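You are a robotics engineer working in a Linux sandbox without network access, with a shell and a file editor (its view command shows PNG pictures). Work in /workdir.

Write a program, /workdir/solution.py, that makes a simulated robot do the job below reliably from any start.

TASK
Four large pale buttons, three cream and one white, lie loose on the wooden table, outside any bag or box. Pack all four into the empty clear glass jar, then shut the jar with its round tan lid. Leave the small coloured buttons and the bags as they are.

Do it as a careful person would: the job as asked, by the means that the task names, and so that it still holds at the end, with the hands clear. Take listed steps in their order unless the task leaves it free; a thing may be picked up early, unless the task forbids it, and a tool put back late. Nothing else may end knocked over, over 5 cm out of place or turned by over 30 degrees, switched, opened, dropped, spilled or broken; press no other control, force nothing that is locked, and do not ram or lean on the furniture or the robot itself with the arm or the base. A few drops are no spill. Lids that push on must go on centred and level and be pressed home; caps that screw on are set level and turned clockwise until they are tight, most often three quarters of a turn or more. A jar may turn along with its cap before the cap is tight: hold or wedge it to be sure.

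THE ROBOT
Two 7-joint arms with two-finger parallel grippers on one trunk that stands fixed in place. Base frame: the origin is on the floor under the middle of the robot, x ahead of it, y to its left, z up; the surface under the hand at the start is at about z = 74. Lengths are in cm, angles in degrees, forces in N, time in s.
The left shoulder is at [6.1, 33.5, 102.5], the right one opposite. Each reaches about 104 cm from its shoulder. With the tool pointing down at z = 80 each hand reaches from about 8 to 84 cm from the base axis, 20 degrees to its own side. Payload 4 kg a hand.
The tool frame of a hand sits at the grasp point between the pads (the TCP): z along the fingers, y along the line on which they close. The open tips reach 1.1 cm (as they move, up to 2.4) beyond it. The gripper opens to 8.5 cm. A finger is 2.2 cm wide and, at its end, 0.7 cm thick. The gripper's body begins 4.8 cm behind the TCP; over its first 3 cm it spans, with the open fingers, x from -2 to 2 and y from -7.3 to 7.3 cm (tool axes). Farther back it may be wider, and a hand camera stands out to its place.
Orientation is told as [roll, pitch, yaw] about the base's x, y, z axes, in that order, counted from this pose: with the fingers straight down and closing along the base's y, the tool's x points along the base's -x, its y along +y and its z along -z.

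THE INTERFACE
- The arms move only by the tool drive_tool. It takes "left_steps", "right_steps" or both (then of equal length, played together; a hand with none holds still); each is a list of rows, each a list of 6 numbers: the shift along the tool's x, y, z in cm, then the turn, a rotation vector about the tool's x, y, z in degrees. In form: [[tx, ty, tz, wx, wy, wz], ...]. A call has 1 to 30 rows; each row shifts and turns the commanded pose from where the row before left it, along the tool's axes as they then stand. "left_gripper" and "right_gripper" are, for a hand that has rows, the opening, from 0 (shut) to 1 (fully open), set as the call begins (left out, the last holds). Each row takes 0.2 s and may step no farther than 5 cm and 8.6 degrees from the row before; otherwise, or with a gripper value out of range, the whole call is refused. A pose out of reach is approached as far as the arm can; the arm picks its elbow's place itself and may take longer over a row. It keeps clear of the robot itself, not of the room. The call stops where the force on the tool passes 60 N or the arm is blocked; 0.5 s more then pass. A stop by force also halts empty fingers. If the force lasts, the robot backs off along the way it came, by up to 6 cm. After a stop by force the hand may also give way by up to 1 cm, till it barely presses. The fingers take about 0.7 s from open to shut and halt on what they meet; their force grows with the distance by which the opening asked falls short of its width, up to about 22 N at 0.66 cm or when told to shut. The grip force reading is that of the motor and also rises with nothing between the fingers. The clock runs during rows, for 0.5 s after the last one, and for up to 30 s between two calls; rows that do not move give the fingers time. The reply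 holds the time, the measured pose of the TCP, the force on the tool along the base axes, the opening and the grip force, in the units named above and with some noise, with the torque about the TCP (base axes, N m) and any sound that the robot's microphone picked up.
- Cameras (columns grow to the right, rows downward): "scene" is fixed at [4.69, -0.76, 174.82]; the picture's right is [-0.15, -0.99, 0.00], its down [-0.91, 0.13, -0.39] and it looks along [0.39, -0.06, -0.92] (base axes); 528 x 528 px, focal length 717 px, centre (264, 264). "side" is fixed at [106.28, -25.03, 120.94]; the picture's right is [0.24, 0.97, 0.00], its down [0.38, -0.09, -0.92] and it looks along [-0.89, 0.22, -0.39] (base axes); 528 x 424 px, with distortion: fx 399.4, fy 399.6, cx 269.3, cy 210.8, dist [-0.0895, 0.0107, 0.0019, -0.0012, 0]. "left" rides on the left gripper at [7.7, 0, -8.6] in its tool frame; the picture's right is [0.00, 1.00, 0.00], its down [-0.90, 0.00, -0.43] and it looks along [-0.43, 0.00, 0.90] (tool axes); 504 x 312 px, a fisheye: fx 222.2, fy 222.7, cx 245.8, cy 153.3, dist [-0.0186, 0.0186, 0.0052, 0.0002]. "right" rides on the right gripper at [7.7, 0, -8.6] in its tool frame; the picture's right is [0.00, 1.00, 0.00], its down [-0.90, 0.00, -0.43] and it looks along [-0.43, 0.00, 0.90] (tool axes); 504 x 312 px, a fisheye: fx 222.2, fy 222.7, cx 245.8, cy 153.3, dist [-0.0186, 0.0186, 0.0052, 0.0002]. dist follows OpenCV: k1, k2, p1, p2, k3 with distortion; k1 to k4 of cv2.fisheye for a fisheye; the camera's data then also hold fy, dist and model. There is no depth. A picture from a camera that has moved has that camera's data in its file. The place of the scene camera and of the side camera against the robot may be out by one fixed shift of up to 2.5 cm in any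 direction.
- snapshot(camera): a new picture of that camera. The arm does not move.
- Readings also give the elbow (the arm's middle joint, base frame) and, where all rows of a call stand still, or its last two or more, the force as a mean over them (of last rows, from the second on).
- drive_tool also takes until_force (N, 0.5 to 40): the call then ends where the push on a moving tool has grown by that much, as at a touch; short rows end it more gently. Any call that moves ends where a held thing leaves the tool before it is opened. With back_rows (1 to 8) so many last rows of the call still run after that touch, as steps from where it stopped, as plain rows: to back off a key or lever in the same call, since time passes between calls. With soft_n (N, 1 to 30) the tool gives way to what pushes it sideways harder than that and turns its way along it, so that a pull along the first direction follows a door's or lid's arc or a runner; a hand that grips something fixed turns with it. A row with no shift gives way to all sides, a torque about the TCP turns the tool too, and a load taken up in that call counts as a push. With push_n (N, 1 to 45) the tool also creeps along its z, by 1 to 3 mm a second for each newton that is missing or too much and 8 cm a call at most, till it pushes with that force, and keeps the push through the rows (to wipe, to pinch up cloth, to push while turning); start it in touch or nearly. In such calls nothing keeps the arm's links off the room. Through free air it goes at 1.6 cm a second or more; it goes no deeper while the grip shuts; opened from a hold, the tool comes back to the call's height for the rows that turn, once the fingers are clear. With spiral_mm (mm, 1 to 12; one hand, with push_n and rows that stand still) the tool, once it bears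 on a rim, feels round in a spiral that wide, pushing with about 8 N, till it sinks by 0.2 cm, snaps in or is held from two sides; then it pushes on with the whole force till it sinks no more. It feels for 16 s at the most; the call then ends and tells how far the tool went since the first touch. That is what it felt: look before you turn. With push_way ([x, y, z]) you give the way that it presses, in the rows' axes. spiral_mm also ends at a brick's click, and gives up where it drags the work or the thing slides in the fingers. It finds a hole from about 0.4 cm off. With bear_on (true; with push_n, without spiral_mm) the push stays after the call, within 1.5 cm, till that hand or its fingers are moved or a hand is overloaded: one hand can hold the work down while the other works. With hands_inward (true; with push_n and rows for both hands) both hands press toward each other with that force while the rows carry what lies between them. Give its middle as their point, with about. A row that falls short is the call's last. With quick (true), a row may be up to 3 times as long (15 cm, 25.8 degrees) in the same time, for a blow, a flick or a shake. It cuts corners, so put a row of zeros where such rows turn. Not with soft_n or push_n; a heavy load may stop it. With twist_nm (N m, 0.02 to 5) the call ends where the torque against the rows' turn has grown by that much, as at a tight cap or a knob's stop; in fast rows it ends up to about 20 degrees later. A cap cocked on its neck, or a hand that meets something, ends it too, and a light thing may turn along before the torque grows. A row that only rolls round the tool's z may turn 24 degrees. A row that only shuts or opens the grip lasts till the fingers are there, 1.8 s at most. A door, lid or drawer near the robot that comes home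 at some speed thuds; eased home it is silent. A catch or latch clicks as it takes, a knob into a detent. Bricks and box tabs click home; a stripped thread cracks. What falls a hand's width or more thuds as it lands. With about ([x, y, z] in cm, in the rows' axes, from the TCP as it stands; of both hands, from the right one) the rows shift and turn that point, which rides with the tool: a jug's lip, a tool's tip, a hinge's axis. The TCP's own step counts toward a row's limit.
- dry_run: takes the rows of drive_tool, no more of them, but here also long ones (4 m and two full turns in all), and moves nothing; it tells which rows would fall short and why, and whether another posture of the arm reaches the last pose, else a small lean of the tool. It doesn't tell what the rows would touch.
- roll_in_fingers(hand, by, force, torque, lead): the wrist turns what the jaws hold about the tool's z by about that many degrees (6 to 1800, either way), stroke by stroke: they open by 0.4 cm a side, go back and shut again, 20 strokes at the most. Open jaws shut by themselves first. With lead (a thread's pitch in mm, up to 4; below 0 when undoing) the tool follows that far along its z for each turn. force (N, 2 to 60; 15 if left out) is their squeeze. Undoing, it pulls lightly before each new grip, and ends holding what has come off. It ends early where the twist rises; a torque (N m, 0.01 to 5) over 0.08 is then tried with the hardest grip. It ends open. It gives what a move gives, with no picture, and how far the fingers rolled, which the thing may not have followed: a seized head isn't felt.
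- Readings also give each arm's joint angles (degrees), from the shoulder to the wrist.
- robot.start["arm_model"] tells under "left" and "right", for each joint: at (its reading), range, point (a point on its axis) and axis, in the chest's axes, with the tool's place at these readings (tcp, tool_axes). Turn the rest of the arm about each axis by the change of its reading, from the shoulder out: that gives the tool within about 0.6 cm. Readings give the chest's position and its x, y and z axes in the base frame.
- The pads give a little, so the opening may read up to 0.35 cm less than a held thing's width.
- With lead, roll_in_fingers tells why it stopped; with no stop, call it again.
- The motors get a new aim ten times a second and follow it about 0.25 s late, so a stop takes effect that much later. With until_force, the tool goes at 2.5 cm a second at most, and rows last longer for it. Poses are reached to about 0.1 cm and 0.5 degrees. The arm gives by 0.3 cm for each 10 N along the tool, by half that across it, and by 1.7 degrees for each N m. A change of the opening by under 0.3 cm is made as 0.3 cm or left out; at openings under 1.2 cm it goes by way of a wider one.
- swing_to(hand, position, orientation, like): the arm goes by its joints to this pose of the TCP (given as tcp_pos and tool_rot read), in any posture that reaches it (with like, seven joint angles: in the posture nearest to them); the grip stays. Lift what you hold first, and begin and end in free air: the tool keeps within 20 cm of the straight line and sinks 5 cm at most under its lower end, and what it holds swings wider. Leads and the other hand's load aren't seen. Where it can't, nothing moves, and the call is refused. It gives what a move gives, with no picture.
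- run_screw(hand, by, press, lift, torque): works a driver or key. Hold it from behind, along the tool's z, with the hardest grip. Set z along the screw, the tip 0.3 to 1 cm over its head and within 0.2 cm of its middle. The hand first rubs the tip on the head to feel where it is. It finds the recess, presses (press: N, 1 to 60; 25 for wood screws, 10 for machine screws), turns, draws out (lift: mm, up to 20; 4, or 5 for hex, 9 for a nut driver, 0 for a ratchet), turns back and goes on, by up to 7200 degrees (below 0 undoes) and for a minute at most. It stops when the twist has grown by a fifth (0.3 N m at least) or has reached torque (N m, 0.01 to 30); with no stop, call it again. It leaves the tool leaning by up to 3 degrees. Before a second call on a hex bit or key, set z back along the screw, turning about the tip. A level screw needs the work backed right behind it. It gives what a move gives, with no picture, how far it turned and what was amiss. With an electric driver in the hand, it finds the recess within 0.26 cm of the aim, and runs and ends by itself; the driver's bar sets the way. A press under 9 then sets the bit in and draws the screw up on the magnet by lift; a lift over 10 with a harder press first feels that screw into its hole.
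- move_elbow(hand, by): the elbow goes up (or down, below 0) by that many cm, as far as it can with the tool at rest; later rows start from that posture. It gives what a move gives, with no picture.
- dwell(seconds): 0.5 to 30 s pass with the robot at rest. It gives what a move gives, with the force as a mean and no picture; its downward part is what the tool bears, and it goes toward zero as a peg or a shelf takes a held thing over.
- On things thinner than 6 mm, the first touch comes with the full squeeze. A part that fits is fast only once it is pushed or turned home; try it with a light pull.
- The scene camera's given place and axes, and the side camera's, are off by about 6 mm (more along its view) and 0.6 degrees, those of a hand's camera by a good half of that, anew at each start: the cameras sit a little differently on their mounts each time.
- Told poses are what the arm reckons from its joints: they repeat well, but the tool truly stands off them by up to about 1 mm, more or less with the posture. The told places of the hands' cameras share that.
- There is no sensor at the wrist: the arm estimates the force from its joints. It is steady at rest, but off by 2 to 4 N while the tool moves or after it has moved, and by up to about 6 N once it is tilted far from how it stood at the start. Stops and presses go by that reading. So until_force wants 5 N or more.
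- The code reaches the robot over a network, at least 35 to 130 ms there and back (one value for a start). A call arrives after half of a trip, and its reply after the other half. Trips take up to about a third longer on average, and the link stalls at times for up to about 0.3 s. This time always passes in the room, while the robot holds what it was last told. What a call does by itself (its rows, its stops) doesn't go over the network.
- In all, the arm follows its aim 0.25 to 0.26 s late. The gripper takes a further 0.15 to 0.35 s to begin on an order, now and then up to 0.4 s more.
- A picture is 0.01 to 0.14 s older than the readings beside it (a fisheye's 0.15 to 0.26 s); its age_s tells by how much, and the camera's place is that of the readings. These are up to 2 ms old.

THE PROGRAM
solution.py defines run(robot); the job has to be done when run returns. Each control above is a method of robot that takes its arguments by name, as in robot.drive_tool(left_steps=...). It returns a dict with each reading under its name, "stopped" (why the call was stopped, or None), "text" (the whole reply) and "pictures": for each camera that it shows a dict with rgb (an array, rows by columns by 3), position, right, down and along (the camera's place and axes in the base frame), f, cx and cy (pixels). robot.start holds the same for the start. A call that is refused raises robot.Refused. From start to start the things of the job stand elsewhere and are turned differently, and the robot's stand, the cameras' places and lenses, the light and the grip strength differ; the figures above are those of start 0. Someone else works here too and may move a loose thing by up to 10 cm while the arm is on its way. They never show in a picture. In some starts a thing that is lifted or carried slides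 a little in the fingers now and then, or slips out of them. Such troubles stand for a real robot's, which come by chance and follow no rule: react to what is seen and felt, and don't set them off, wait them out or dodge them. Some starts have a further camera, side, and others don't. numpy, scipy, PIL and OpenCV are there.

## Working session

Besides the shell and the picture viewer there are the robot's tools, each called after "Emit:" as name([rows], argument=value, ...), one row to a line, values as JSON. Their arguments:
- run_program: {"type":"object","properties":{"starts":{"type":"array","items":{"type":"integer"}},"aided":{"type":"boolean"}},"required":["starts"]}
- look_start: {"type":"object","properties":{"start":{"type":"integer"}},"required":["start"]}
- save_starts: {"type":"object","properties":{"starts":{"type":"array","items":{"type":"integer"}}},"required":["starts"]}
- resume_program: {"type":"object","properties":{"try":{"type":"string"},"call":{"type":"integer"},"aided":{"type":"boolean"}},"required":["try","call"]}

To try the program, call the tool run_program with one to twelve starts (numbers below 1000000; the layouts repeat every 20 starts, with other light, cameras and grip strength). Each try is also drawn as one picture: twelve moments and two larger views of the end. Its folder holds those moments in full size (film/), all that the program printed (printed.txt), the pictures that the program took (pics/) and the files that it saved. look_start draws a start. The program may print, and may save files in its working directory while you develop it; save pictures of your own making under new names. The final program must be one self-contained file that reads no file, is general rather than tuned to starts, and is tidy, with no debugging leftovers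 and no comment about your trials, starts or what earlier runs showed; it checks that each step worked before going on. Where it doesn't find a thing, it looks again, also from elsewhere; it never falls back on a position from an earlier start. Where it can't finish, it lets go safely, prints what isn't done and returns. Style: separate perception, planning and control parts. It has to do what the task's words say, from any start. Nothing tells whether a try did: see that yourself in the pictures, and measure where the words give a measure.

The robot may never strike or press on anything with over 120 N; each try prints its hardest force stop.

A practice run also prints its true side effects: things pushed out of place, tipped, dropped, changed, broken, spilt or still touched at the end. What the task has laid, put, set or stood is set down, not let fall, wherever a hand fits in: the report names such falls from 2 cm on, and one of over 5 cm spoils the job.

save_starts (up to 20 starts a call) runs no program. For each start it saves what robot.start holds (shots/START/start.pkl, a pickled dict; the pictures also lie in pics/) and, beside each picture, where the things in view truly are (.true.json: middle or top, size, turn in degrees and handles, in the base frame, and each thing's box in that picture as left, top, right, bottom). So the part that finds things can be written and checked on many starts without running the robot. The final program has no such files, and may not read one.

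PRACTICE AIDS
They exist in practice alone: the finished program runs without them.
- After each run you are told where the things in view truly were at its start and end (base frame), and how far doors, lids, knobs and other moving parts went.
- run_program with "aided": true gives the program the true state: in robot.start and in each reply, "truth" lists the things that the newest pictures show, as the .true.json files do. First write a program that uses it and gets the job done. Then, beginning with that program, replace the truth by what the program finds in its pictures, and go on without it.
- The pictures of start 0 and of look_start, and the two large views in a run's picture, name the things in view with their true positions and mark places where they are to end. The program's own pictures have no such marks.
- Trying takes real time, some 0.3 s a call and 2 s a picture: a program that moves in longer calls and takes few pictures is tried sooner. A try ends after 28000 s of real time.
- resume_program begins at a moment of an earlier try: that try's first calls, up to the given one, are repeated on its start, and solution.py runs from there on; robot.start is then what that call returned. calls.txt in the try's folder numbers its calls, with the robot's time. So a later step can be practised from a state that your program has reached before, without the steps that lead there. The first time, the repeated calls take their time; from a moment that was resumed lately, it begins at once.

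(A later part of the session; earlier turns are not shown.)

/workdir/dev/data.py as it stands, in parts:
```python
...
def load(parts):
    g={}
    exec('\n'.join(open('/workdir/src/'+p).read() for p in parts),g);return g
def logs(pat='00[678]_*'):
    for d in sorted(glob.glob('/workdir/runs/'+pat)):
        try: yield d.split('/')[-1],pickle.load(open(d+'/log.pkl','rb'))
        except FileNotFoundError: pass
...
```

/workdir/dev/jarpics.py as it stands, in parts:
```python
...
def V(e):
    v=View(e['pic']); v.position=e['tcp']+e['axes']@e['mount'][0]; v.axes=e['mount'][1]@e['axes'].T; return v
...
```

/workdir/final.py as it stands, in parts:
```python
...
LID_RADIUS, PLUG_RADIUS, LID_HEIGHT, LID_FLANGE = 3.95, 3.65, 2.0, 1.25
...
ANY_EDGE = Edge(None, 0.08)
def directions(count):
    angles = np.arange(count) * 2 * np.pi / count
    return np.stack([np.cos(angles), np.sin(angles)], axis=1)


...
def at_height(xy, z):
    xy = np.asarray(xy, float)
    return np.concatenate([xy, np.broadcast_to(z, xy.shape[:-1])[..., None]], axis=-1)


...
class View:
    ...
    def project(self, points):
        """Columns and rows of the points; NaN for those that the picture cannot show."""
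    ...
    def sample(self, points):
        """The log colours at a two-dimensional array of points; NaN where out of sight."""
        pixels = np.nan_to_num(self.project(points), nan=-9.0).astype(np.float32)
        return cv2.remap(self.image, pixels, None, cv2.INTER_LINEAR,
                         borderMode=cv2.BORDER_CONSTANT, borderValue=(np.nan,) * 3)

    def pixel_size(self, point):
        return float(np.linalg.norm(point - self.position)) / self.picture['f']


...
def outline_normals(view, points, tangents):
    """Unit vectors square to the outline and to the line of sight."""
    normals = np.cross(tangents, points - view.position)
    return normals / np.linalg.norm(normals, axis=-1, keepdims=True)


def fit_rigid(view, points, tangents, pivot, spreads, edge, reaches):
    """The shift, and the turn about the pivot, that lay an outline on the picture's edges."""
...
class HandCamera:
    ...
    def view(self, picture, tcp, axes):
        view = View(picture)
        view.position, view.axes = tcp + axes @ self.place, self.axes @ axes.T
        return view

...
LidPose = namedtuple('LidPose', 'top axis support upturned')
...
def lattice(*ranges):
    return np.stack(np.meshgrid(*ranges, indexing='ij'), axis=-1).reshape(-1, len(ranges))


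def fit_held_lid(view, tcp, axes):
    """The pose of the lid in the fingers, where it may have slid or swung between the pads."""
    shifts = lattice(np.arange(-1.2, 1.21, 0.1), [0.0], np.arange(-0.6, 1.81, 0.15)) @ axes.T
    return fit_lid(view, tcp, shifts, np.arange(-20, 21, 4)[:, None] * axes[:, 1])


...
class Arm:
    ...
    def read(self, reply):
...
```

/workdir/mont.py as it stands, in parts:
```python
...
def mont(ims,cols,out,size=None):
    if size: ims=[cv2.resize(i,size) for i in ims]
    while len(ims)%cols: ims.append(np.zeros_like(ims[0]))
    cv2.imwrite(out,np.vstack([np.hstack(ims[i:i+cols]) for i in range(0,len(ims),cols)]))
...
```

```bash
cd /workdir && cat dev/hooks.py dev/sum.py viewlog.py dev/jarpics.py dev/ed.py dev/lidonly.py; ls dev
```

```text
# ---- development only: logging wrapper
import pickle as _pk, functools as _ft, sys as _sys, traceback as _tb
_run = run
def run(robot):
    np.set_printoptions(precision=2, suppress=True, linewidth=250)
    lines, log, depth, state = [], [], [0], {'t': 0, 'n': 0, 'truth': {}}
    def short(x):
        if isinstance(x, View): return 'view%s' % x.picture.get('k')
        if isinstance(x, Arm): return x.side
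        if isinstance(x, Thing): return 'Thing%s' % x.top
        if isinstance(x, Pose): return 'Pose%s' % np.r_[x.position, x.yaw, x.lean]
        if isinstance(x, (float, np.floating)): return '%.2f' % x
        if isinstance(x, (list, tuple)): return '(' + ', '.join(short(i) for i in x[:6]) + ')'
        if isinstance(x, (Table, Packer, Closer, HandCamera)): return ''
        return str(x)[:60]
    def traced(f, name):
        @_ft.wraps(f)
        def g(*a, **k):
            lines.append('  ' * depth[0] + '> %s %s' % (name, ' '.join(short(x) for x in a)))
            depth[0] += 1
            try: r = f(*a, **k)
            finally: depth[0] -= 1
            lines.append('  ' * depth[0] + '< %s %s' % (name, short(r)))
            if name == 'Table.survey':
                t = a[0]; lines.append('  ' * depth[0] + '= jar %s lid %s buttons %s packed %d+%d' % (t.jar, short(t.lid), short(t.buttons), t.packed, t.maybe_packed))
            return r
        return g
    G = globals()
    for cls, names in ((Table, 'survey visit_jar spot_button free_place slide_jar'), (Packer, 'next_step pick pinch deliver count_in set_down'), (Closer, 'next_step pick deliver seat set_down press turn_over take_over')):
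        for n in names.split():
            raw = cls.__dict__.get(n)
            if raw is None: continue
            f = traced(getattr(cls, n), cls.__name__ + '.' + n)
            setattr(cls, n, staticmethod(f) if isinstance(raw, staticmethod) else f)
    for n in 'fit_rim spot_lid fit_offered_lid fit_held_lid jar_shows buttons_in_jar pale_area'.split():
        if n in G: G[n] = traced(G[n], n)
    arms = {}
    init = Arm.__init__
    def init2(self, r, side): arms[side] = self; init(self, r, side)
    Arm.__init__ = init2
    first = dict(robot.start)
    if len(first.get('pictures', {})) < 3:
        first['pictures'] = {c: robot.snapshot(camera=c)['pictures'][c] for c in ('left', 'right')}
        first.setdefault('arm_model', {'left': {'at': [7.94, 21.35, -31.5, 80.46, 11.09, 81.34, 140.62], 'range': [[-175.0, 175.0], [-126.0, 126.0], [-175.0, 175.0], [2.0, 145.0], [-175.0, 175.0], [-117.0, 117.0], [-175.0, 175.0]], 'point': [[6.0, 33.0, -12.84], [6.07, 33.53, 0.0], [13.75, 33.11, 19.59], [20.95, 31.55, 39.31], [36.5, 17.99, 36.26], [44.59, 11.34, 34.66], [44.56, 11.34, 17.91]], 'axis': [[0.0, 0.0, -1.0], [0.1381, 0.9904, 0.0], [0.3606, -0.0503, 0.9313], [0.5997, 0.7773, -0.1902], [0.7643, -0.6268, -0.1519], [0.6341, 0.7732, -0.0001], [-0.001, 0.0008, -1.0]], 'slides': [False, False, False, False, False, False, False], 'tcp': [44.54, 11.35, 3.71], 'tool_axes': [[-1.0, -0.0005, 0.001], [-0.0005, 1.0, 0.0008], [-0.001, 0.0008, -1.0]]}, 'right': {'at': [130.24, -19.96, 88.96, 81.44, 20.21, 98.38, 141.74], 'range': [[-175.0, 175.0], [-126.0, 126.0], [-175.0, 175.0], [2.0, 145.0], [-175.0, 175.0], [-117.0, 117.0], [-175.0, 175.0]], 'point': [[6.0, -33.0, -12.84], [6.41, -32.65, 0.0], [11.54, -37.72, 19.77], [15.78, -42.75, 39.77], [31.57, -29.53, 43.03], [39.79, -23.03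, 44.58], [39.79, -23.02, 27.83]], 'axis': [[0.0, 0.0, 1.0], [-0.7634, -0.6459, 0.0], [-0.2205, 0.2605, -0.94], [-0.6208, 0.7058, 0.3412], [-0.7767, -0.6127, -0.1461], [-0.6192, 0.7852, -0.0006], [-0.0006, 0.0003, 1.0]], 'slides': [False, False, False, False, False, False, False], 'tcp': [39.8, -23.03, 13.63], 'tool_axes': [[-1.0, 0.0, -0.0006], [0.0, 1.0, -0.0003], [0.0006, -0.0003, -1.0]]}}); first.setdefault('chest position', [0.01, 0.01, 102.48]); first.setdefault('chest axes', [[1.0, 0.0004, 0.0], [-0.0004, 1.0, 0.0], [0.0, 0.0, 1.0]])
    class Proxy:
        Refused = robot.Refused
        start = first
        def __getattr__(self, name):
            def call(**k):
                r = getattr(robot, name)(**k); state['n'] += 1
                if name == 'snapshot':
                    c = k['camera']; a = arms.get(c); p = r['pictures'][c]; p['k'] = len(log)
                    f = _sys._getframe(1)
                    while f.f_code.co_name in ('picture', 'look', 'g'): f = f.f_back
                    log.append(dict(tag=f.f_code.co_qualname, cam=c, pic=p, truth=r.get('truth', []), tcp=a and a.position, axes=a and a.axes, opening=a and a.opening, mount=a and (a.camera.place, a.camera.axes)))
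                    tr = [(t['name'][:1], t['centre']) for t in r.get('truth', []) if t['name'] in ('large button', 'lid', 'glass storage jar') and 'centre' in t]
                    lines.append('  ' * depth[0] + 'pic %d %s' % (p['k'], ' '.join('%s%s' % x for x in tr)))
                else:
                    s = k.get('hand') or ('left' if 'left_steps' in k else 'right')
                    heard = [l for l in r['text'].split('\n') if 'heard' in l]
                    lines.append('  ' * depth[0] + '#%d %s %s t%.0f %s %s F%s op%.2f j7 %.0f %s %s' % (state['n'], name[:5], s[0], r['time'], r[s + '_tcp_pos'], r[s + '_tool_rot'], r[s + '_contact_force'], r[s + '_opening'], r[s + '_joint angles'][6], (r['stopped'] or '').split(': ')[-1][:40], heard or ''))
                return r
            return call
    try: _run(Proxy())
    except Exception: lines.append(_tb.format_exc()); print(_tb.format_exc()[-600:])
    finally:
        open('trace.txt', 'w').write('\n'.join(lines)); _pk.dump(log, open('log.pkl', 'wb'))
import sys,glob,re,pickle
for d in sorted(glob.glob('/workdir/runs/'+sys.argv[1]+'_*')):
    try: L=open(d+'/trace.txt').read().split('\n')
    except FileNotFoundError: continue
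    ev=[];n=0
    for l in L:
        s=l.strip(); m=re.match(r'#(\d+) ',s)
        if m:
            n=int(m.group(1))
            if 'left the tool' in s: ev.append('%d:SLIP%s'%(n,re.search(r'\[.*?\]',s).group(0).replace(' ','')))
            elif re.search(r'j7 -?\d+ +[a-z]',s) and 'changed by as much' not in s: ev.append('%d:STOP(%s)'%(n,s.split('j7')[1][4:44]))
            if ' swing ' in s and n>4: ev.append('%d:swing'%n)
        elif re.match(r'< (fit_rim|spot_lid|Table.spot_button|Table.visit_jar|Closer.pick) None|< (jar_shows|Packer.pinch|Closer.seat|Closer.press|Closer.take_over) False',s): ev.append('%d:%s'%(n,s[2:].replace('Table.','').replace(' ','=')))
        elif re.match(r'> (Table.survey|Table.slide_jar|\w+.set_down|Closer.turn_over)',s) and n>5: ev.append('%d:%s'%(n,s[2:].replace('Table.','').replace('  ','')))
        elif s.startswith('Traceback'): ev.append('TRACEBACK')
    cnt=' '.join(l.split()[-1] for l in L if '< buttons_in_jar' in l); ar=' '.join(l.split()[-1] for l in L if '< pale_area' in l)
    print(d.split('/')[-1],'|',' '.join(ev),'| n',cnt,'| a',ar)
import pickle,sys,cv2,numpy as np
sys.path.insert(0,'/workdir')
from mont import mont
log=pickle.load(open(sys.argv[1]+'/log.pkl','rb'))
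if len(sys.argv)==2: print([(k,e['tag'],e['cam'][0]) for k,e in enumerate(log)]);sys.exit()
ims=[]
for k in map(int,sys.argv[2].split(',')):
    e=log[k];im=cv2.resize(e['pic']['rgb'][:,:,::-1],(504,312)).copy();cv2.putText(im,f"{k} {e['tag']}",(5,20),0,0.6,(0,255,0),2);ims.append(im)
mont(ims,3,'/workdir/v/m.png')
import sys; sys.path.insert(0,'/workdir/dev')
from data import *
from mont import mont
import re
g=load(['p0_head.py','p1_view.py','p2_circle.py','p3_lid.py','p4_find.py']); globals().update(g)
def V(e):
    v=View(e['pic']); v.position=e['tcp']+e['axes']@e['mount'][0]; v.axes=e['mount'][1]@e['axes'].T; return v
def calls(pat,fn):
    for name,log in logs(pat):
        L=open('/workdir/runs/'+name+'/trace.txt').read().split('\n')
        for i,l in enumerate(L):
            m=re.match(r' *> %s view(\d+) \[(.*?)\]'%fn,l)
            if m: yield name,log,int(m.group(1)),np.array(m.group(2).split(),float),L[i+1].split()[-1]
if __name__=='__main__':
    ims=[]
    for name,log,k,xy,res in calls(sys.argv[1],'buttons_in_jar'):
        v=V(log[k]); im=show(Plan(v,*square(xy,4.5),74.7,0.05).colours)
        n=sum(distance(c,xy)<4 for c in true(log[k],'large button'))
        cv2.putText(im,'%s %d:%s/%d'%(name[9:],k,res,n),(2,14),0,0.5,(0,255,0),1); ims.append(im)
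    mont(ims,8,'/workdir/v/m.png')
def sub(f,a,b):
    s=open('/workdir/src/'+f).read(); assert s.count(a)==1,(f,a,s.count(a)); open('/workdir/src/'+f,'w').write(s.replace(a,b))

# ---- development only: skip the buttons
def _skip(self): self.table.packed = 4; self.table.buttons = []
Packer.run = _skip
data.py
ed.py
hooks.py
jarpics.py
lidonly.py
s1.py
s2.py
scen.py
sum.py
t1.py
t10.py
t11.py
t12.py
t13.py
t14.py
t15.py
t16.py
t17.py
t18.py
t2.py
t3.py
t4.py
t5.py
t6.py
t7.py
t8.py
t9.py
```

```bash
cd /workdir && cat dev/data.py mont.py && grep -n -B1 -A1 "fit_held_lid" runs/015_start3/trace.txt | cut -c1-220 | head -80
```

```text
import pickle,glob,sys,numpy as np,cv2
sys.path.insert(0,'/workdir')
def load(parts):
    g={}
    exec('\n'.join(open('/workdir/src/'+p).read() for p in parts),g);return g
def logs(pat='00[678]_*'):
    for d in sorted(glob.glob('/workdir/runs/'+pat)):
        try: yield d.split('/')[-1],pickle.load(open(d+'/log.pkl','rb'))
        except FileNotFoundError: pass
def true(e,name): return [np.array(t['centre']) for t in e['truth'] if t['name']==name and 'centre' in t]
def show(L): return np.clip(np.exp(np.nan_to_num(L))-12,0,255).astype(np.uint8)[...,::-1].copy()
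import pickle,sys,cv2,numpy as np
def mont(ims,cols,out,size=None):
    if size: ims=[cv2.resize(i,size) for i in ims]
    while len(ims)%cols: ims.append(np.zeros_like(ims[0]))
    cv2.imwrite(out,np.vstack([np.hstack(ims[i:i+cols]) for i in range(0,len(ims),cols)]))
if __name__=='__main__':
    log=pickle.load(open(sys.argv[1]+'/log.pkl','rb'))
    a,b=int(sys.argv[2]),int(sys.argv[3])
    ims=[]
    for k,(tag,side,r) in list(enumerate(log))[a:b]:
        for c,p in r['pictures'].items():
            im=cv2.resize(p['rgb'][:,:,::-1],(504,312)).copy()
            cv2.putText(im,f'{k} {tag}',(5,20),0,0.6,(0,255,0),2);ims.append(im)
    mont(ims,3,'v/m.png' if len(sys.argv)<5 else sys.argv[4])
399-    > Closer.seat left view50 [34.71  3.69]
400:      > fit_held_lid view50 [40.6   2.97 92.69] [[-0.99  0.11 -0.  ]
401- [ 0.11  0.99 -0.  ]
402- [-0.   -0.   -1. 
403:      < fit_held_lid ([40.29  3.02 92.48], [-0.34  0.04  0.94], 0.75, False)
404-      #177 drive l t496 [35.03, 3.69, 91.04] [0.2, 19.6, -6.1] F[1.1, -1.6, 0.8] op7.97 j7 120  
--
407-      pic 51 l[33.2, 5.0, 75.5] g[34.9, 3.7, 80.6] l[33.7, 1.4, 74.6] l[33.0, 3.6, 75.5] l[34.9, 3.6, 74.6] l[34.6, 3.7, 87.9]
408:      > fit_held_lid view51 [34.99  3.61 88.89] [[-0.93  0.11 -0.34]
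409- [ 0.1   0.99  0.03]
410- [ 0.34 -0.   -0.9
411:      < fit_held_lid ([34.51  3.66 88.69], [ 0.07 -0.01  1.  ], 0.97, False)
412-    < Closer.seat True
--
446-    > Closer.seat left view54 [34.71  3.68]
447:      > fit_held_lid view54 [40.69  4.09 92.66] [[-1.   -0.06 -0.  ]
448- [-0.06  1.    0.  ]
449- [ 0.    0.   -1. 
450:      < fit_held_lid ([40.77  4.07 93.01], [-0.34 -0.02  0.94], 0.67, False)
451-      #198 drive l t525 [34.56, 3.65, 90.63] [0.1, 20.3, 3.6] F[1.7, -0.3, 0.5] op7.99 j7 114  
--
454-      pic 55 l[33.2, 5.0, 75.5] g[34.8, 3.7, 80.6] l[33.7, 1.4, 74.6] l[33.0, 3.6, 75.5] l[34.9, 3.6, 74.6] l[34.5, 3.7, 88.2]
455:      > fit_held_lid view55 [34.51  3.65 88.89] [[-0.94 -0.06 -0.34]
456- [-0.06  1.   -0.02]
457- [ 0.35  0.   -0.9
458:      < fit_held_lid ([34.46  3.65 88.84], [0.34 0.02 0.94], 0.77, False)
459-    < Closer.seat False
--
467-    > Closer.seat left view56 [34.66  3.63]
468:      > fit_held_lid view56 [42.27  4.17 92.7 ] [[-0.94 -0.06 -0.34]
469- [-0.06  1.   -0.02]
470- [ 0.35  0.   -0.9
471:      < fit_held_lid ([42.23  4.17 92.64], [0.34 0.02 0.94], 0.79, False)
472-      #205 drive l t534 [34.68, 3.73, 91.03] [-0.2, 0.1, 3.5] F[1.3, -1.8, 0.3] op7.99 j7 102  
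--
475-      pic 57 l[33.2, 5.0, 75.5] g[34.8, 3.7, 80.6] l[33.7, 1.4, 74.6] l[33.0, 3.6, 75.5] l[34.9, 3.6, 74.6] l[34.9, 3.6, 87.8]
476:      > fit_held_lid view57 [34.66  3.62 88.47] [[-1.   -0.06  0.  ]
477- [-0.06  1.   -0.  ]
478- [-0.   -0.   -1. 
479:      < fit_held_lid ([34.56  3.63 88.61], [-0. -0.  1.], 0.70, False)
480-    < Closer.seat True
```

```bash
cd /workdir && for d in runs/01[0-6]_*; do grep -h "< fit_held_lid" $d/trace.txt 2>/dev/null | sed "s|^ *|$(basename $d) |" | cut -c1-140; done
```

```text
010_start10 < fit_held_lid ([ 31.58 -25.97  92.46], [-0.  0.  1.], 0.95)
010_start10 < fit_held_lid ([ 27.18 -22.05  88.28], [-0. -0.  1.], 0.97)
010_start14 < fit_held_lid ([65.28 -0.11 92.47], [ 0.01 -0.    1.  ], 0.84)
010_start14 < fit_held_lid ([61.95  4.71 88.28], [ 0.   -0.01  1.  ], 0.80)
012_start1 < fit_held_lid ([42.81  5.25 92.5 ], [ 0.01 -0.    1.  ], 0.82, False)
012_start1 < fit_held_lid ([42.64 -0.99 88.31], [ 0.   -0.01  1.  ], 0.88, False)
013_start0 < fit_held_lid ([30.65  3.87 92.36], [ 0.   -0.01  1.  ], 0.77, False)
013_start0 < fit_held_lid ([24.81  4.56 88.46], [ 0. -0.  1.], 0.79, False)
013_start11 < fit_held_lid ([40.12  4.64 92.54], [ 0. -0.  1.], 0.90, False)
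013_start11 < fit_held_lid ([35.27  8.1  88.46], [0. 0. 1.], 0.81, False)
013_start12 < fit_held_lid ([ 46.25 -15.41  92.47], [0.   0.01 1.  ], 0.94, False)
013_start12 < fit_held_lid ([ 41.67 -11.63  88.37], [0.   0.01 1.  ], 0.98, False)
013_start13 < fit_held_lid ([ 34.17 -22.93  92.5 ], [0.01 0.   1.  ], 0.77, False)
013_start13 < fit_held_lid ([ 28.78 -20.78  88.41], [ 0.01 -0.    1.  ], 0.71, False)
013_start16 < fit_held_lid ([43.65 -6.3  92.49], [ 0.01 -0.01  1.  ], 0.88, False)
013_start16 < fit_held_lid ([37.64 -5.17 88.37], [ 0. -0.  1.], 0.91, False)
013_start18 < fit_held_lid ([45.39 -8.7  92.43], [ 0. -0.  1.], 0.91, False)
013_start18 < fit_held_lid ([39.59 -7.5  88.37], [ 0. -0.  1.], 0.77, False)
013_start19 < fit_held_lid ([46.43 -1.55 92.32], [-0.  0.  1.], 0.95, False)
013_start19 < fit_held_lid ([41.04  1.02 88.43], [0. 0. 1.], 0.91, False)
013_start7 < fit_held_lid ([35.77  3.53 92.28], [ 0. -0.  1.], 0.88, False)
013_start7 < fit_held_lid ([29.87  3.74 88.33], [-0. -0.  1.], 0.84, False)
015_start3 < fit_held_lid ([40.29  3.02 92.48], [-0.34  0.04  0.94], 0.75, False)
015_start3 < fit_held_lid ([34.51  3.66 88.69], [ 0.07 -0.01  1.  ], 0.97, False)
015_start3 < fit_held_lid ([40.77  4.07 93.01], [-0.34 -0.02  0.94], 0.67, False)
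015_start3 < fit_held_lid ([34.46  3.65 88.84], [0.34 0.02 0.94], 0.77, False)
015_start3 < fit_held_lid ([42.23  4.17 92.64], [0.34 0.02 0.94], 0.79, False)
015_start3 < fit_held_lid ([34.56  3.63 88.61], [-0. -0.  1.], 0.70, False)
016_start2 < fit_held_lid ([56.69 -3.14 92.42], [ 0.   -0.01  1.  ], 0.87, False)
016_start2 < fit_held_lid ([50.76 -2.24 88.37], [ 0. -0.  1.], 0.84, False)
016_start5 < fit_held_lid ([ 58.05 -12.82  92.51], [-0.01  0.    1.  ], 0.97, False)
016_start5 < fit_held_lid ([52.97 -9.52 88.37], [-0.  0.  1.], 0.97, False)
```

```bash
cd /workdir && cat > dev/t19.py <<'E'
import sys; sys.path.insert(0,'/workdir/dev')
from jarpics import *
name,log=next(logs('015_start3'))
ims=[]
for k in (50,51,54,55,56,57):
    e=log[k]; v=V(e); im=cv2.resize(e['pic']['rgb'][:,:,::-1],None,fx=2,fy=2)
    f=fit_held_lid(v,e['tcp'],e['axes'])
    u=np.cross(f.axis,[1,0,0]);u/=np.linalg.norm(u);w=np.cross(f.axis,u)
    pts=f.top+LID_RADIUS*(directions(60)[:,:1]*u+directions(60)[:,1:]*w)
    for p in v.project(pts):
        if np.isfinite(p).all(): cv2.circle(im,tuple((p*2+.5).astype(int)),1,(0,0,255),-1)
    im=im[150:624,200:800].copy()
    cv2.putText(im,'%d %.2f'%(k,f.support),(5,20),0,0.6,(0,255,0),2); ims.append(im)
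    print(k,[t for t in e['truth'] if t['name']=='lid'])
mont(ims,3,'/workdir/v/m.png')
E
python dev/t19.py; sed -n 385,412p runs/015_start3/trace.txt | cut -c1-200
```

```text
50 [{'name': 'lid', 'centre': [40.6, 3.0, 91.6], 'size': [8.0, 8.0, 2.0], 'yaw': 90.0, 'tilt': 0, 'foot_top_z': [90.6, 92.6]}]
51 [{'name': 'lid', 'centre': [34.6, 3.7, 87.9], 'size': [8.0, 8.0, 2.0], 'yaw': 90.0, 'tilt': 10, 'foot_top_z': [86.1, 89.7]}]
54 [{'name': 'lid', 'centre': [41.0, 4.1, 92.0], 'size': [8.0, 8.0, 2.0], 'yaw': 89.0, 'tilt': 9, 'foot_top_z': [90.2, 93.8]}]
55 [{'name': 'lid', 'centre': [34.5, 3.7, 88.2], 'size': [8.0, 8.0, 2.0], 'yaw': 89.0, 'tilt': 28, 'foot_top_z': [85.3, 91.0]}]
56 [{'name': 'lid', 'centre': [42.3, 4.2, 92.0], 'size': [8.0, 8.0, 2.0], 'yaw': 89.0, 'tilt': 28, 'foot_top_z': [89.1, 94.8]}]
57 [{'name': 'lid', 'centre': [34.9, 3.6, 87.8], 'size': [8.0, 8.0, 2.0], 'yaw': 89.0, 'tilt': 6, 'foot_top_z': [86.2, 89.4]}]
    > spot_lid view49 [ 39.96 -11.75] 1.50 76.00
    < spot_lid ([ 40.   -11.66  75.83], [ 0. -0.  1.], 0.89, False)
    #171 drive l t486 [40.0, -11.68, 78.46] [0.1, 0.1, -3.5] F[1.7, -1.8, 1.0] op8.52 j7 101  
    #172 drive l t488 [40.03, -11.68, 76.06] [0.1, 0.1, -3.6] F[-0.3, -1.9, 0.5] op8.52 j7 100  
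    #173 drive l t490 [40.02, -11.68, 76.09] [0.1, 0.2, -3.2] F[0.4, -1.3, 1.2] op7.99 j7 100  
  < Closer.pick ([ 40.   -11.66  75.83], [ 0. -0.  1.], 0.89, False)
  > Closer.deliver  left
    #174 drive l t492 [39.94, -11.63, 92.69] [-0.1, 0.0, -3.2] F[1.7, -0.3, -0.7] op7.97 j7 106  
    > Table.visit_jar  left (0)
      #175 drive l t495 [40.6, 2.97, 92.69] [-0.1, 0.0, -6.1] F[0.5, -0.4, -0.2] op7.97 j7 115  
      pic 50 l[33.1, 5.0, 75.5] g[34.8, 3.7, 80.6] l[33.6, 1.4, 74.6] l[33.0, 3.6, 75.4] l[34.9, 3.6, 74.6] l[40.6, 3.0, 91.6]
      > fit_rim view50 [34.7   3.59]
      < fit_rim [34.71  3.69]
    < Table.visit_jar view50
    > Closer.seat left view50 [34.71  3.69]
      > fit_held_lid view50 [40.6   2.97 92.69] [[-0.99  0.11 -0.  ]
 [ 0.11  0.99 -0.  ]
 [-0.   -0.   -1. 
      < fit_held_lid ([40.29  3.02 92.48], [-0.34  0.04  0.94], 0.75, False)
      #177 drive l t496 [35.03, 3.69, 91.04] [0.2, 19.6, -6.1] F[1.1, -1.6, 0.8] op7.97 j7 120  
      #178 drive l t498 [35.06, 3.64, 89.95] [-0.3, 20.0, -6.3] F[0.7, -0.5, 1.7] op7.97 j7 120  
      #179 drive l t501 [34.99, 3.61, 88.89] [-0.3, 20.0, -6.3] F[0.5, -0.5, 1.4] op7.92 j7 120 the force on the tool changed by as much 
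      pic 51 l[33.2, 5.0, 75.5] g[34.9, 3.7, 80.6] l[33.7, 1.4, 74.6] l[33.0, 3.6, 75.5] l[34.9, 3.6, 74.6] l[34.6, 3.7, 87.9]
      > fit_held_lid view51 [34.99  3.61 88.89] [[-0.93  0.11 -0.34]
 [ 0.1   0.99  0.03]
 [ 0.34 -0.   -0.9
      < fit_held_lid ([34.51  3.66 88.69], [ 0.07 -0.01  1.  ], 0.97, False)
    < Closer.seat True
```

View /workdir/v/m.png

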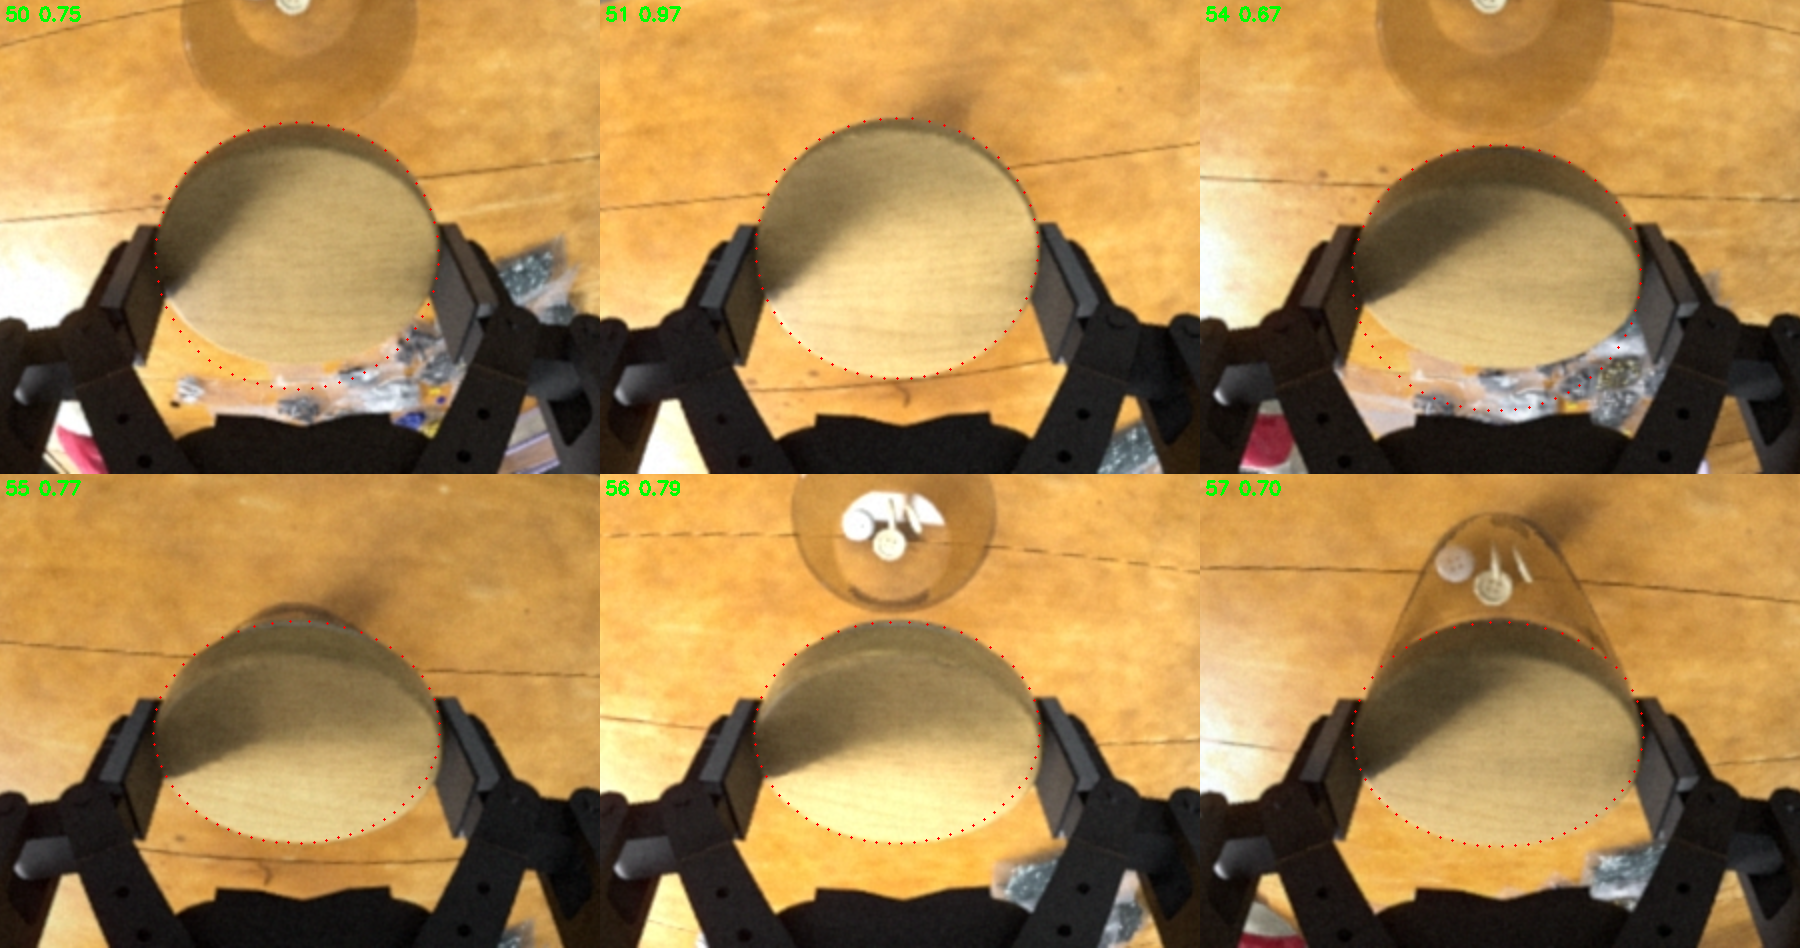

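```bash
cd /workdir && cat > dev/t20.py <<'E'
import sys; sys.path.insert(0,'/workdir/dev')
from jarpics import *
import time
S=[]
for name,log in logs('0[01]*'):
    for k,e in enumerate(log):
        if not isinstance(e,dict) or e.get('opening') is None or 'mount' not in e: continue
        t=[t for t in e['truth'] if t['name']=='lid']
        if 7.4<e['opening']<8.25 and t and np.linalg.norm(np.array(t[0]['centre'])-e['tcp'])<2.5 and e['axes'][2,2]<-.7:
            S.append((name,k,e,t[0]))
pickle.dump(S,open('/workdir/v/held.pkl','wb'))
for name,k,e,t in S:
    f=fit_held_lid(V(e),e['tcp'],e['axes'])
    c=f.top-f.axis*1.0
    print(name,k,'true tilt',t['tilt'],'rel',np.round((t['centre']-e['tcp'])@e['axes'],1),'| fit tilt %.0f'%np.degrees(np.arccos(f.axis[2])),'err',np.round((c-t['centre'])@e['axes'],2),'%.2f'%f.support)
E
python dev/t20.py
```

```text
009_start4 29 true tilt 0 rel [-0.1 -0.   1. ] | fit tilt 0 err [0.06 0.   0.25] 0.90
009_start4 30 true tilt 0 rel [-0.1  0.   1.1] | fit tilt 0 err [ 0.03 -0.01  0.16] 0.95
009_start6 29 true tilt 0 rel [-0.2 -0.   1.2] | fit tilt 0 err [0.15 0.04 0.05] 0.94
009_start6 30 true tilt 0 rel [-0.1 -0.   1.1] | fit tilt 0 err [0.1  0.04 0.09] 0.85
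010_start10 40 true tilt 0 rel [-0.  -0.1  1.1] | fit tilt 0 err [0.1  0.08 0.04] 0.95
010_start10 41 true tilt 0 rel [ 0.  -0.   1.1] | fit tilt 0 err [0.05 0.03 0.12] 0.97
010_start14 29 true tilt 0 rel [-0.1 -0.   1.1] | fit tilt 0 err [0.1  0.03 0.03] 0.84
010_start14 30 true tilt 0 rel [-0.1  0.   1.1] | fit tilt 0 err [ 0.04 -0.04  0.12] 0.80
012_start1 10 true tilt 1 rel [-0.2 -0.   1. ] | fit tilt 0 err [ 0.05 -0.01  0.2 ] 0.82
012_start1 11 true tilt 0 rel [-0.1  0.   1. ] | fit tilt 0 err [-0.01 -0.04  0.19] 0.88
013_start0 38 true tilt 0 rel [0.1 0.  1.4] | fit tilt 0 err [ 0.04 -0.03  0.04] 0.77
013_start0 39 true tilt 0 rel [0.2 0.1 1.4] | fit tilt 0 err [-0.02 -0.14  0.04] 0.79
013_start11 29 true tilt 1 rel [-0.1  0.   1.1] | fit tilt 0 err [ 0.09 -0.01  0.06] 0.90
013_start11 30 true tilt 0 rel [-0.   0.   1.1] | fit tilt 0 err [ 0.03 -0.02  0.04] 0.81
013_start12 31 true tilt 0 rel [-0.1  0.1  1.1] | fit tilt 0 err [ 0.03 -0.05  0.13] 0.94
013_start12 32 true tilt 0 rel [-0.   0.1  1.1] | fit tilt 0 err [ 0.   -0.05  0.13] 0.98
013_start13 61 true tilt 0 rel [0.1 0.  1.2] | fit tilt 0 err [ 0.03 -0.04  0.  ] 0.77
013_start13 62 true tilt 0 rel [ 0.1 -0.   1.1] | fit tilt 0 err [0.04 0.02 0.09] 0.71
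013_start16 35 true tilt 1 rel [-0.1  0.   1.1] | fit tilt 1 err [ 0.06 -0.01  0.11] 0.88
013_start16 36 true tilt 0 rel [-0.1  0.1  1.1] | fit tilt 0 err [ 0.05 -0.07  0.13] 0.91
013_start18 31 true tilt 0 rel [-0.1  0.1  1.1] | fit tilt 0 err [ 0.09 -0.12  0.17] 0.91
013_start18 32 true tilt 0 rel [-0.1  0.   1.1] | fit tilt 0 err [ 0.21 -0.04  0.13] 0.77
013_start19 54 true tilt 0 rel [-0.1 -0.   1.1] | fit tilt 0 err [0.08 0.01 0.08] 0.95
013_start19 55 true tilt 0 rel [-0.   0.   1.1] | fit tilt 0 err [ 0.06 -0.01  0.07] 0.91
013_start7 31 true tilt 0 rel [-0.1 -0.   1.1] | fit tilt 0 err [0.03 0.04 0.12] 0.88
013_start7 32 true tilt 0 rel [-0.1  0.   1.1] | fit tilt 0 err [ 0.02 -0.06  0.17] 0.84
015_start3 50 true tilt 0 rel [0.  0.  1.1] | fit tilt 20 err [-0.03 -0.02  0.06] 0.75
015_start3 51 true tilt 10 rel [0.  0.1 1.1] | fit tilt 4 err [ 0.07 -0.04  0.25] 0.97
015_start3 54 true tilt 9 rel [-0.3 -0.   0.7] | fit tilt 20 err [-0.11 -0.01 -0.08] 0.67
015_start3 55 true tilt 28 rel [-0.2  0.   0.7] | fit tilt 20 err [ 0.26 -0.05  0.41] 0.77
015_start3 56 true tilt 28 rel [-0.3  0.   0.6] | fit tilt 20 err [ 0.29 -0.02  0.42] 0.79
015_start3 57 true tilt 6 rel [-0.2 -0.   0.7] | fit tilt 0 err [0.33 0.05 0.19] 0.70
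016_start2 34 true tilt 0 rel [0.  0.1 1.1] | fit tilt 1 err [-0.   -0.13  0.18] 0.87
016_start2 35 true tilt 0 rel [-0.   0.1  1.1] | fit tilt 0 err [ 0.02 -0.14  0.13] 0.84
016_start5 35 true tilt 0 rel [-0.   0.   1.1] | fit tilt 0 err [ 0.02 -0.04  0.09] 0.97
016_start5 36 true tilt 0 rel [-0.1 -0.   1.1] | fit tilt 0 err [0.07 0.05 0.13] 0.97
```

```bash
cd /workdir && cat > dev/t21.py <<'E'
import sys; sys.path.insert(0,'/workdir/dev')
from jarpics import *
import time
S=pickle.load(open('/workdir/v/held.pkl','rb'))
def sil(view, top, turn):
    ways, axis = turn.apply(at_height(directions(90), 0.0)), turn.apply([0, 0, 1])
    facing = ways @ (view.position - top) > LID_RADIUS
    return LID_RADIUS * ways - LID_FLANGE * facing[:, None] * axis, np.cross(axis, ways)
def hue(c): return c[...,2]-c[...,0]
def fit2(view, top, shifts, tilts, verbose=False):
    gap = 1.5 * view.pixel_size(top)
    own = np.nanmedian(hue(view.sample(top+at_height(np.array([1.0,2.0])[:,None,None]*directions(12),0.0))))
    best=(-9,None,None); sc=[]
    for tilt in tilts:
        turn = Rotation.from_rotvec(tilt, degrees=True)
        rel,tang=sil(view,top,turn)
        tried = top + shifts[:, None] + rel
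        n=outline_normals(view, tried, tang)
        n*=np.sign(np.sum(n*rel,axis=-1,keepdims=True))
        a,b=view.sample(tried + gap*n),view.sample(tried - gap*n)
        deep=view.sample(tried - 2.5*gap*n)
        contrast = np.linalg.norm(a - b, axis=2)
        lidlike=np.exp(-0.5*((hue(deep)-own)/0.2)**2)
        scores = np.nan_to_num(np.tanh(contrast / 0.25)*lidlike).mean(axis=1)-0.001*np.linalg.norm(tilt)
        sc.append(scores.max())
        if scores.max() > best[0]: best = (scores.max(), top + shifts[scores.argmax()], turn)
    if verbose: print(np.round(sc,2))
    _, middle, turn = best
    rel,tang=sil(view,middle,turn)
    shift, more, support = fit_rigid(view, middle + rel, tang, middle,(0.5, 0.5, 0.5, 0.02, 0.02, 1e-5), ANY_EDGE, (3, 2, 2))
    return LidPose(middle + shift, (more * turn).apply([0, 0, 1]), support, False)
for name,k,e,t in S:
    axes=e['axes']
    shifts = lattice(np.arange(-1.2, 1.21, 0.1), [0.0], np.arange(-0.9, 1.81, 0.15)) @ axes.T
    t0=time.time()
    f=fit2(V(e),e['tcp'],shifts,np.arange(-32, 33, 4)[:, None] * axes[:, 1],name=='015_start3')
    c=f.top-f.axis*1.0
    print(name,k,'true tilt',t['tilt'],'| fit tilt %.1f'%np.degrees(np.arccos(f.axis[2])),'err',np.round((c-t['centre'])@e['axes'],2),'%.2f'%f.support,'%.1fs'%(time.time()-t0))
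E
python dev/t21.py
```

```text
009_start4 29 true tilt 0 | fit tilt 4.9 err [-0.26  0.01  0.26] 0.86 0.4s
009_start4 30 true tilt 0 | fit tilt 3.8 err [-0.36 -0.01  0.25] 0.88 0.4s
009_start6 29 true tilt 0 | fit tilt 0.5 err [0.16 0.04 0.05] 0.98 0.4s
009_start6 30 true tilt 0 | fit tilt 1.3 err [0.17 0.02 0.09] 0.87 0.4s
010_start10 40 true tilt 0 | fit tilt 0.4 err [0.09 0.08 0.04] 1.00 0.4s
010_start10 41 true tilt 0 | fit tilt 0.2 err [0.06 0.02 0.1 ] 0.96 0.4s
010_start14 29 true tilt 0 | fit tilt 7.7 err [-0.31  0.02  0.04] 0.73 0.4s
010_start14 30 true tilt 0 | fit tilt 6.4 err [-0.35 -0.04  0.15] 0.79 0.4s
012_start1 10 true tilt 1 | fit tilt 1.4 err [ 0.06 -0.02  0.17] 0.96 0.4s
012_start1 11 true tilt 0 | fit tilt 0.8 err [-0.02 -0.05  0.19] 0.96 0.4s
013_start0 38 true tilt 0 | fit tilt 0.9 err [ 0.05 -0.04  0.05] 0.94 0.3s
013_start0 39 true tilt 0 | fit tilt 0.9 err [-0.02 -0.14  0.07] 0.94 0.3s
013_start11 29 true tilt 1 | fit tilt 4.7 err [-0.31 -0.03  0.15] 0.90 0.3s
013_start11 30 true tilt 0 | fit tilt 4.8 err [-0.41 -0.02  0.15] 0.91 0.4s
013_start12 31 true tilt 0 | fit tilt 4.1 err [-0.35 -0.06  0.21] 0.87 0.4s
013_start12 32 true tilt 0 | fit tilt 4.5 err [-0.37 -0.05  0.19] 0.92 0.4s
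013_start13 61 true tilt 0 | fit tilt 0.6 err [ 0.05 -0.03 -0.01] 0.96 0.4s
013_start13 62 true tilt 0 | fit tilt 1.1 err [0.13 0.04 0.09] 0.83 0.4s
013_start16 35 true tilt 1 | fit tilt 1.1 err [ 0.1  -0.    0.08] 0.97 0.4s
013_start16 36 true tilt 0 | fit tilt 0.4 err [ 0.08 -0.05  0.11] 0.94 0.4s
013_start18 31 true tilt 0 | fit tilt 0.7 err [ 0.14 -0.08  0.15] 0.93 0.4s
013_start18 32 true tilt 0 | fit tilt 0.8 err [ 0.22 -0.03  0.15] 0.92 0.3s
013_start19 54 true tilt 0 | fit tilt 0.2 err [0.09 0.01 0.07] 0.98 0.4s
013_start19 55 true tilt 0 | fit tilt 0.4 err [ 0.08 -0.02  0.09] 0.89 0.3s
013_start7 31 true tilt 0 | fit tilt 0.3 err [0.05 0.04 0.12] 0.97 0.4s
013_start7 32 true tilt 0 | fit tilt 0.6 err [ 0.05 -0.05  0.16] 0.87 0.4s
[0.53 0.54 0.57 0.59 0.61 0.61 0.63 0.67 0.69 0.66 0.66 0.6  0.55 0.54
 0.53 0.51 0.51]
015_start3 50 true tilt 0 | fit tilt 1.0 err [ 0.09 -0.03  0.09] 0.87 0.4s
[0.79 0.75 0.7  0.68 0.68 0.69 0.74 0.79 0.84 0.86 0.86 0.85 0.81 0.76
 0.65 0.58 0.55]
015_start3 51 true tilt 10 | fit tilt 5.6 err [ 0.03 -0.05  0.23] 0.97 0.4s
[0.47 0.48 0.49 0.5  0.51 0.54 0.54 0.53 0.62 0.69 0.69 0.64 0.72 0.57
 0.49 0.49 0.47]
015_start3 54 true tilt 9 | fit tilt 14.6 err [-0.68  0.05  0.35] 0.86 0.4s
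[0.49 0.49 0.49 0.49 0.5  0.51 0.52 0.51 0.51 0.5  0.5  0.54 0.56 0.62
 0.76 0.75 0.67]
015_start3 55 true tilt 28 | fit tilt 26.8 err [ 0.03 -0.03  0.21] 0.97 0.4s
[0.5  0.49 0.5  0.5  0.5  0.51 0.51 0.51 0.5  0.48 0.48 0.5  0.53 0.6
 0.7  0.68 0.59]
015_start3 56 true tilt 28 | fit tilt 26.7 err [ 0.06 -0.01  0.22] 0.99 0.4s
[0.51 0.51 0.49 0.46 0.46 0.47 0.5  0.55 0.64 0.73 0.66 0.66 0.61 0.51
 0.49 0.49 0.46]
015_start3 57 true tilt 6 | fit tilt 5.2 err [0.02 0.02 0.15] 0.91 0.4s
016_start2 34 true tilt 0 | fit tilt 1.4 err [ 0.02 -0.12  0.16] 0.92 0.4s
016_start2 35 true tilt 0 | fit tilt 4.8 err [-0.49 -0.1   0.25] 0.77 0.4s
016_start5 35 true tilt 0 | fit tilt 0.7 err [ 0.01 -0.04  0.11] 0.96 0.4s
016_start5 36 true tilt 0 | fit tilt 0.7 err [0.07 0.05 0.14] 0.94 0.4s
```

```bash
cd /workdir && cat > dev/t22.py <<'E'
import sys; sys.path.insert(0,'/workdir/dev')
exec(open('/workdir/dev/t21.py').read().split('for name,k,e,t in S')[0])
ims=[]
for name,k,e,t in S:
    if (name,k) not in (('009_start4',29),('010_start14',29),('013_start11',29),('013_start12',31),('015_start3',54),('016_start2',35)): continue
    v=V(e); axes=e['axes']
    shifts = lattice(np.arange(-1.2, 1.21, 0.1), [0.0], np.arange(-0.9, 1.81, 0.15)) @ axes.T
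    f=fit2(v,e['tcp'],shifts,np.arange(-32, 33, 4)[:, None] * axes[:, 1],True)
    turn=Rotation.align_vectors([f.axis],[[0,0,1]])[0]
    im=cv2.resize(e['pic']['rgb'][:,:,::-1],None,fx=3,fy=3,interpolation=cv2.INTER_CUBIC)
    for p in v.project(f.top+sil(v,f.top,turn)[0]):
        if np.isfinite(p).all(): cv2.circle(im,tuple((p*3+1).astype(int)),1,(0,0,255),-1)
    im=im[350:850,450:1050].copy()
    cv2.putText(im,'%s %d %.2f'%(name,k,f.support),(5,20),0,0.6,(0,255,0),2); ims.append(im)
mont(ims,3,'/workdir/v/m.png')
E
python dev/t22.py
```

```text
[0.48 0.48 0.5  0.49 0.49 0.56 0.59 0.66 0.71 0.76 0.73 0.61 0.52 0.51
 0.47 0.44 0.43]
[0.48 0.48 0.48 0.44 0.4  0.41 0.42 0.44 0.47 0.53 0.53 0.53 0.5  0.44
 0.42 0.37 0.34]
[0.54 0.55 0.56 0.54 0.53 0.52 0.58 0.66 0.67 0.72 0.71 0.62 0.55 0.53
 0.51 0.5  0.45]
[0.45 0.44 0.44 0.44 0.44 0.46 0.51 0.61 0.65 0.7  0.66 0.57 0.52 0.49
 0.46 0.42 0.4 ]
[0.47 0.48 0.49 0.5  0.51 0.54 0.54 0.53 0.62 0.69 0.69 0.64 0.72 0.57
 0.49 0.49 0.47]
[0.4  0.41 0.44 0.46 0.49 0.55 0.61 0.66 0.69 0.7  0.69 0.56 0.53 0.53
 0.52 0.52 0.46]
```

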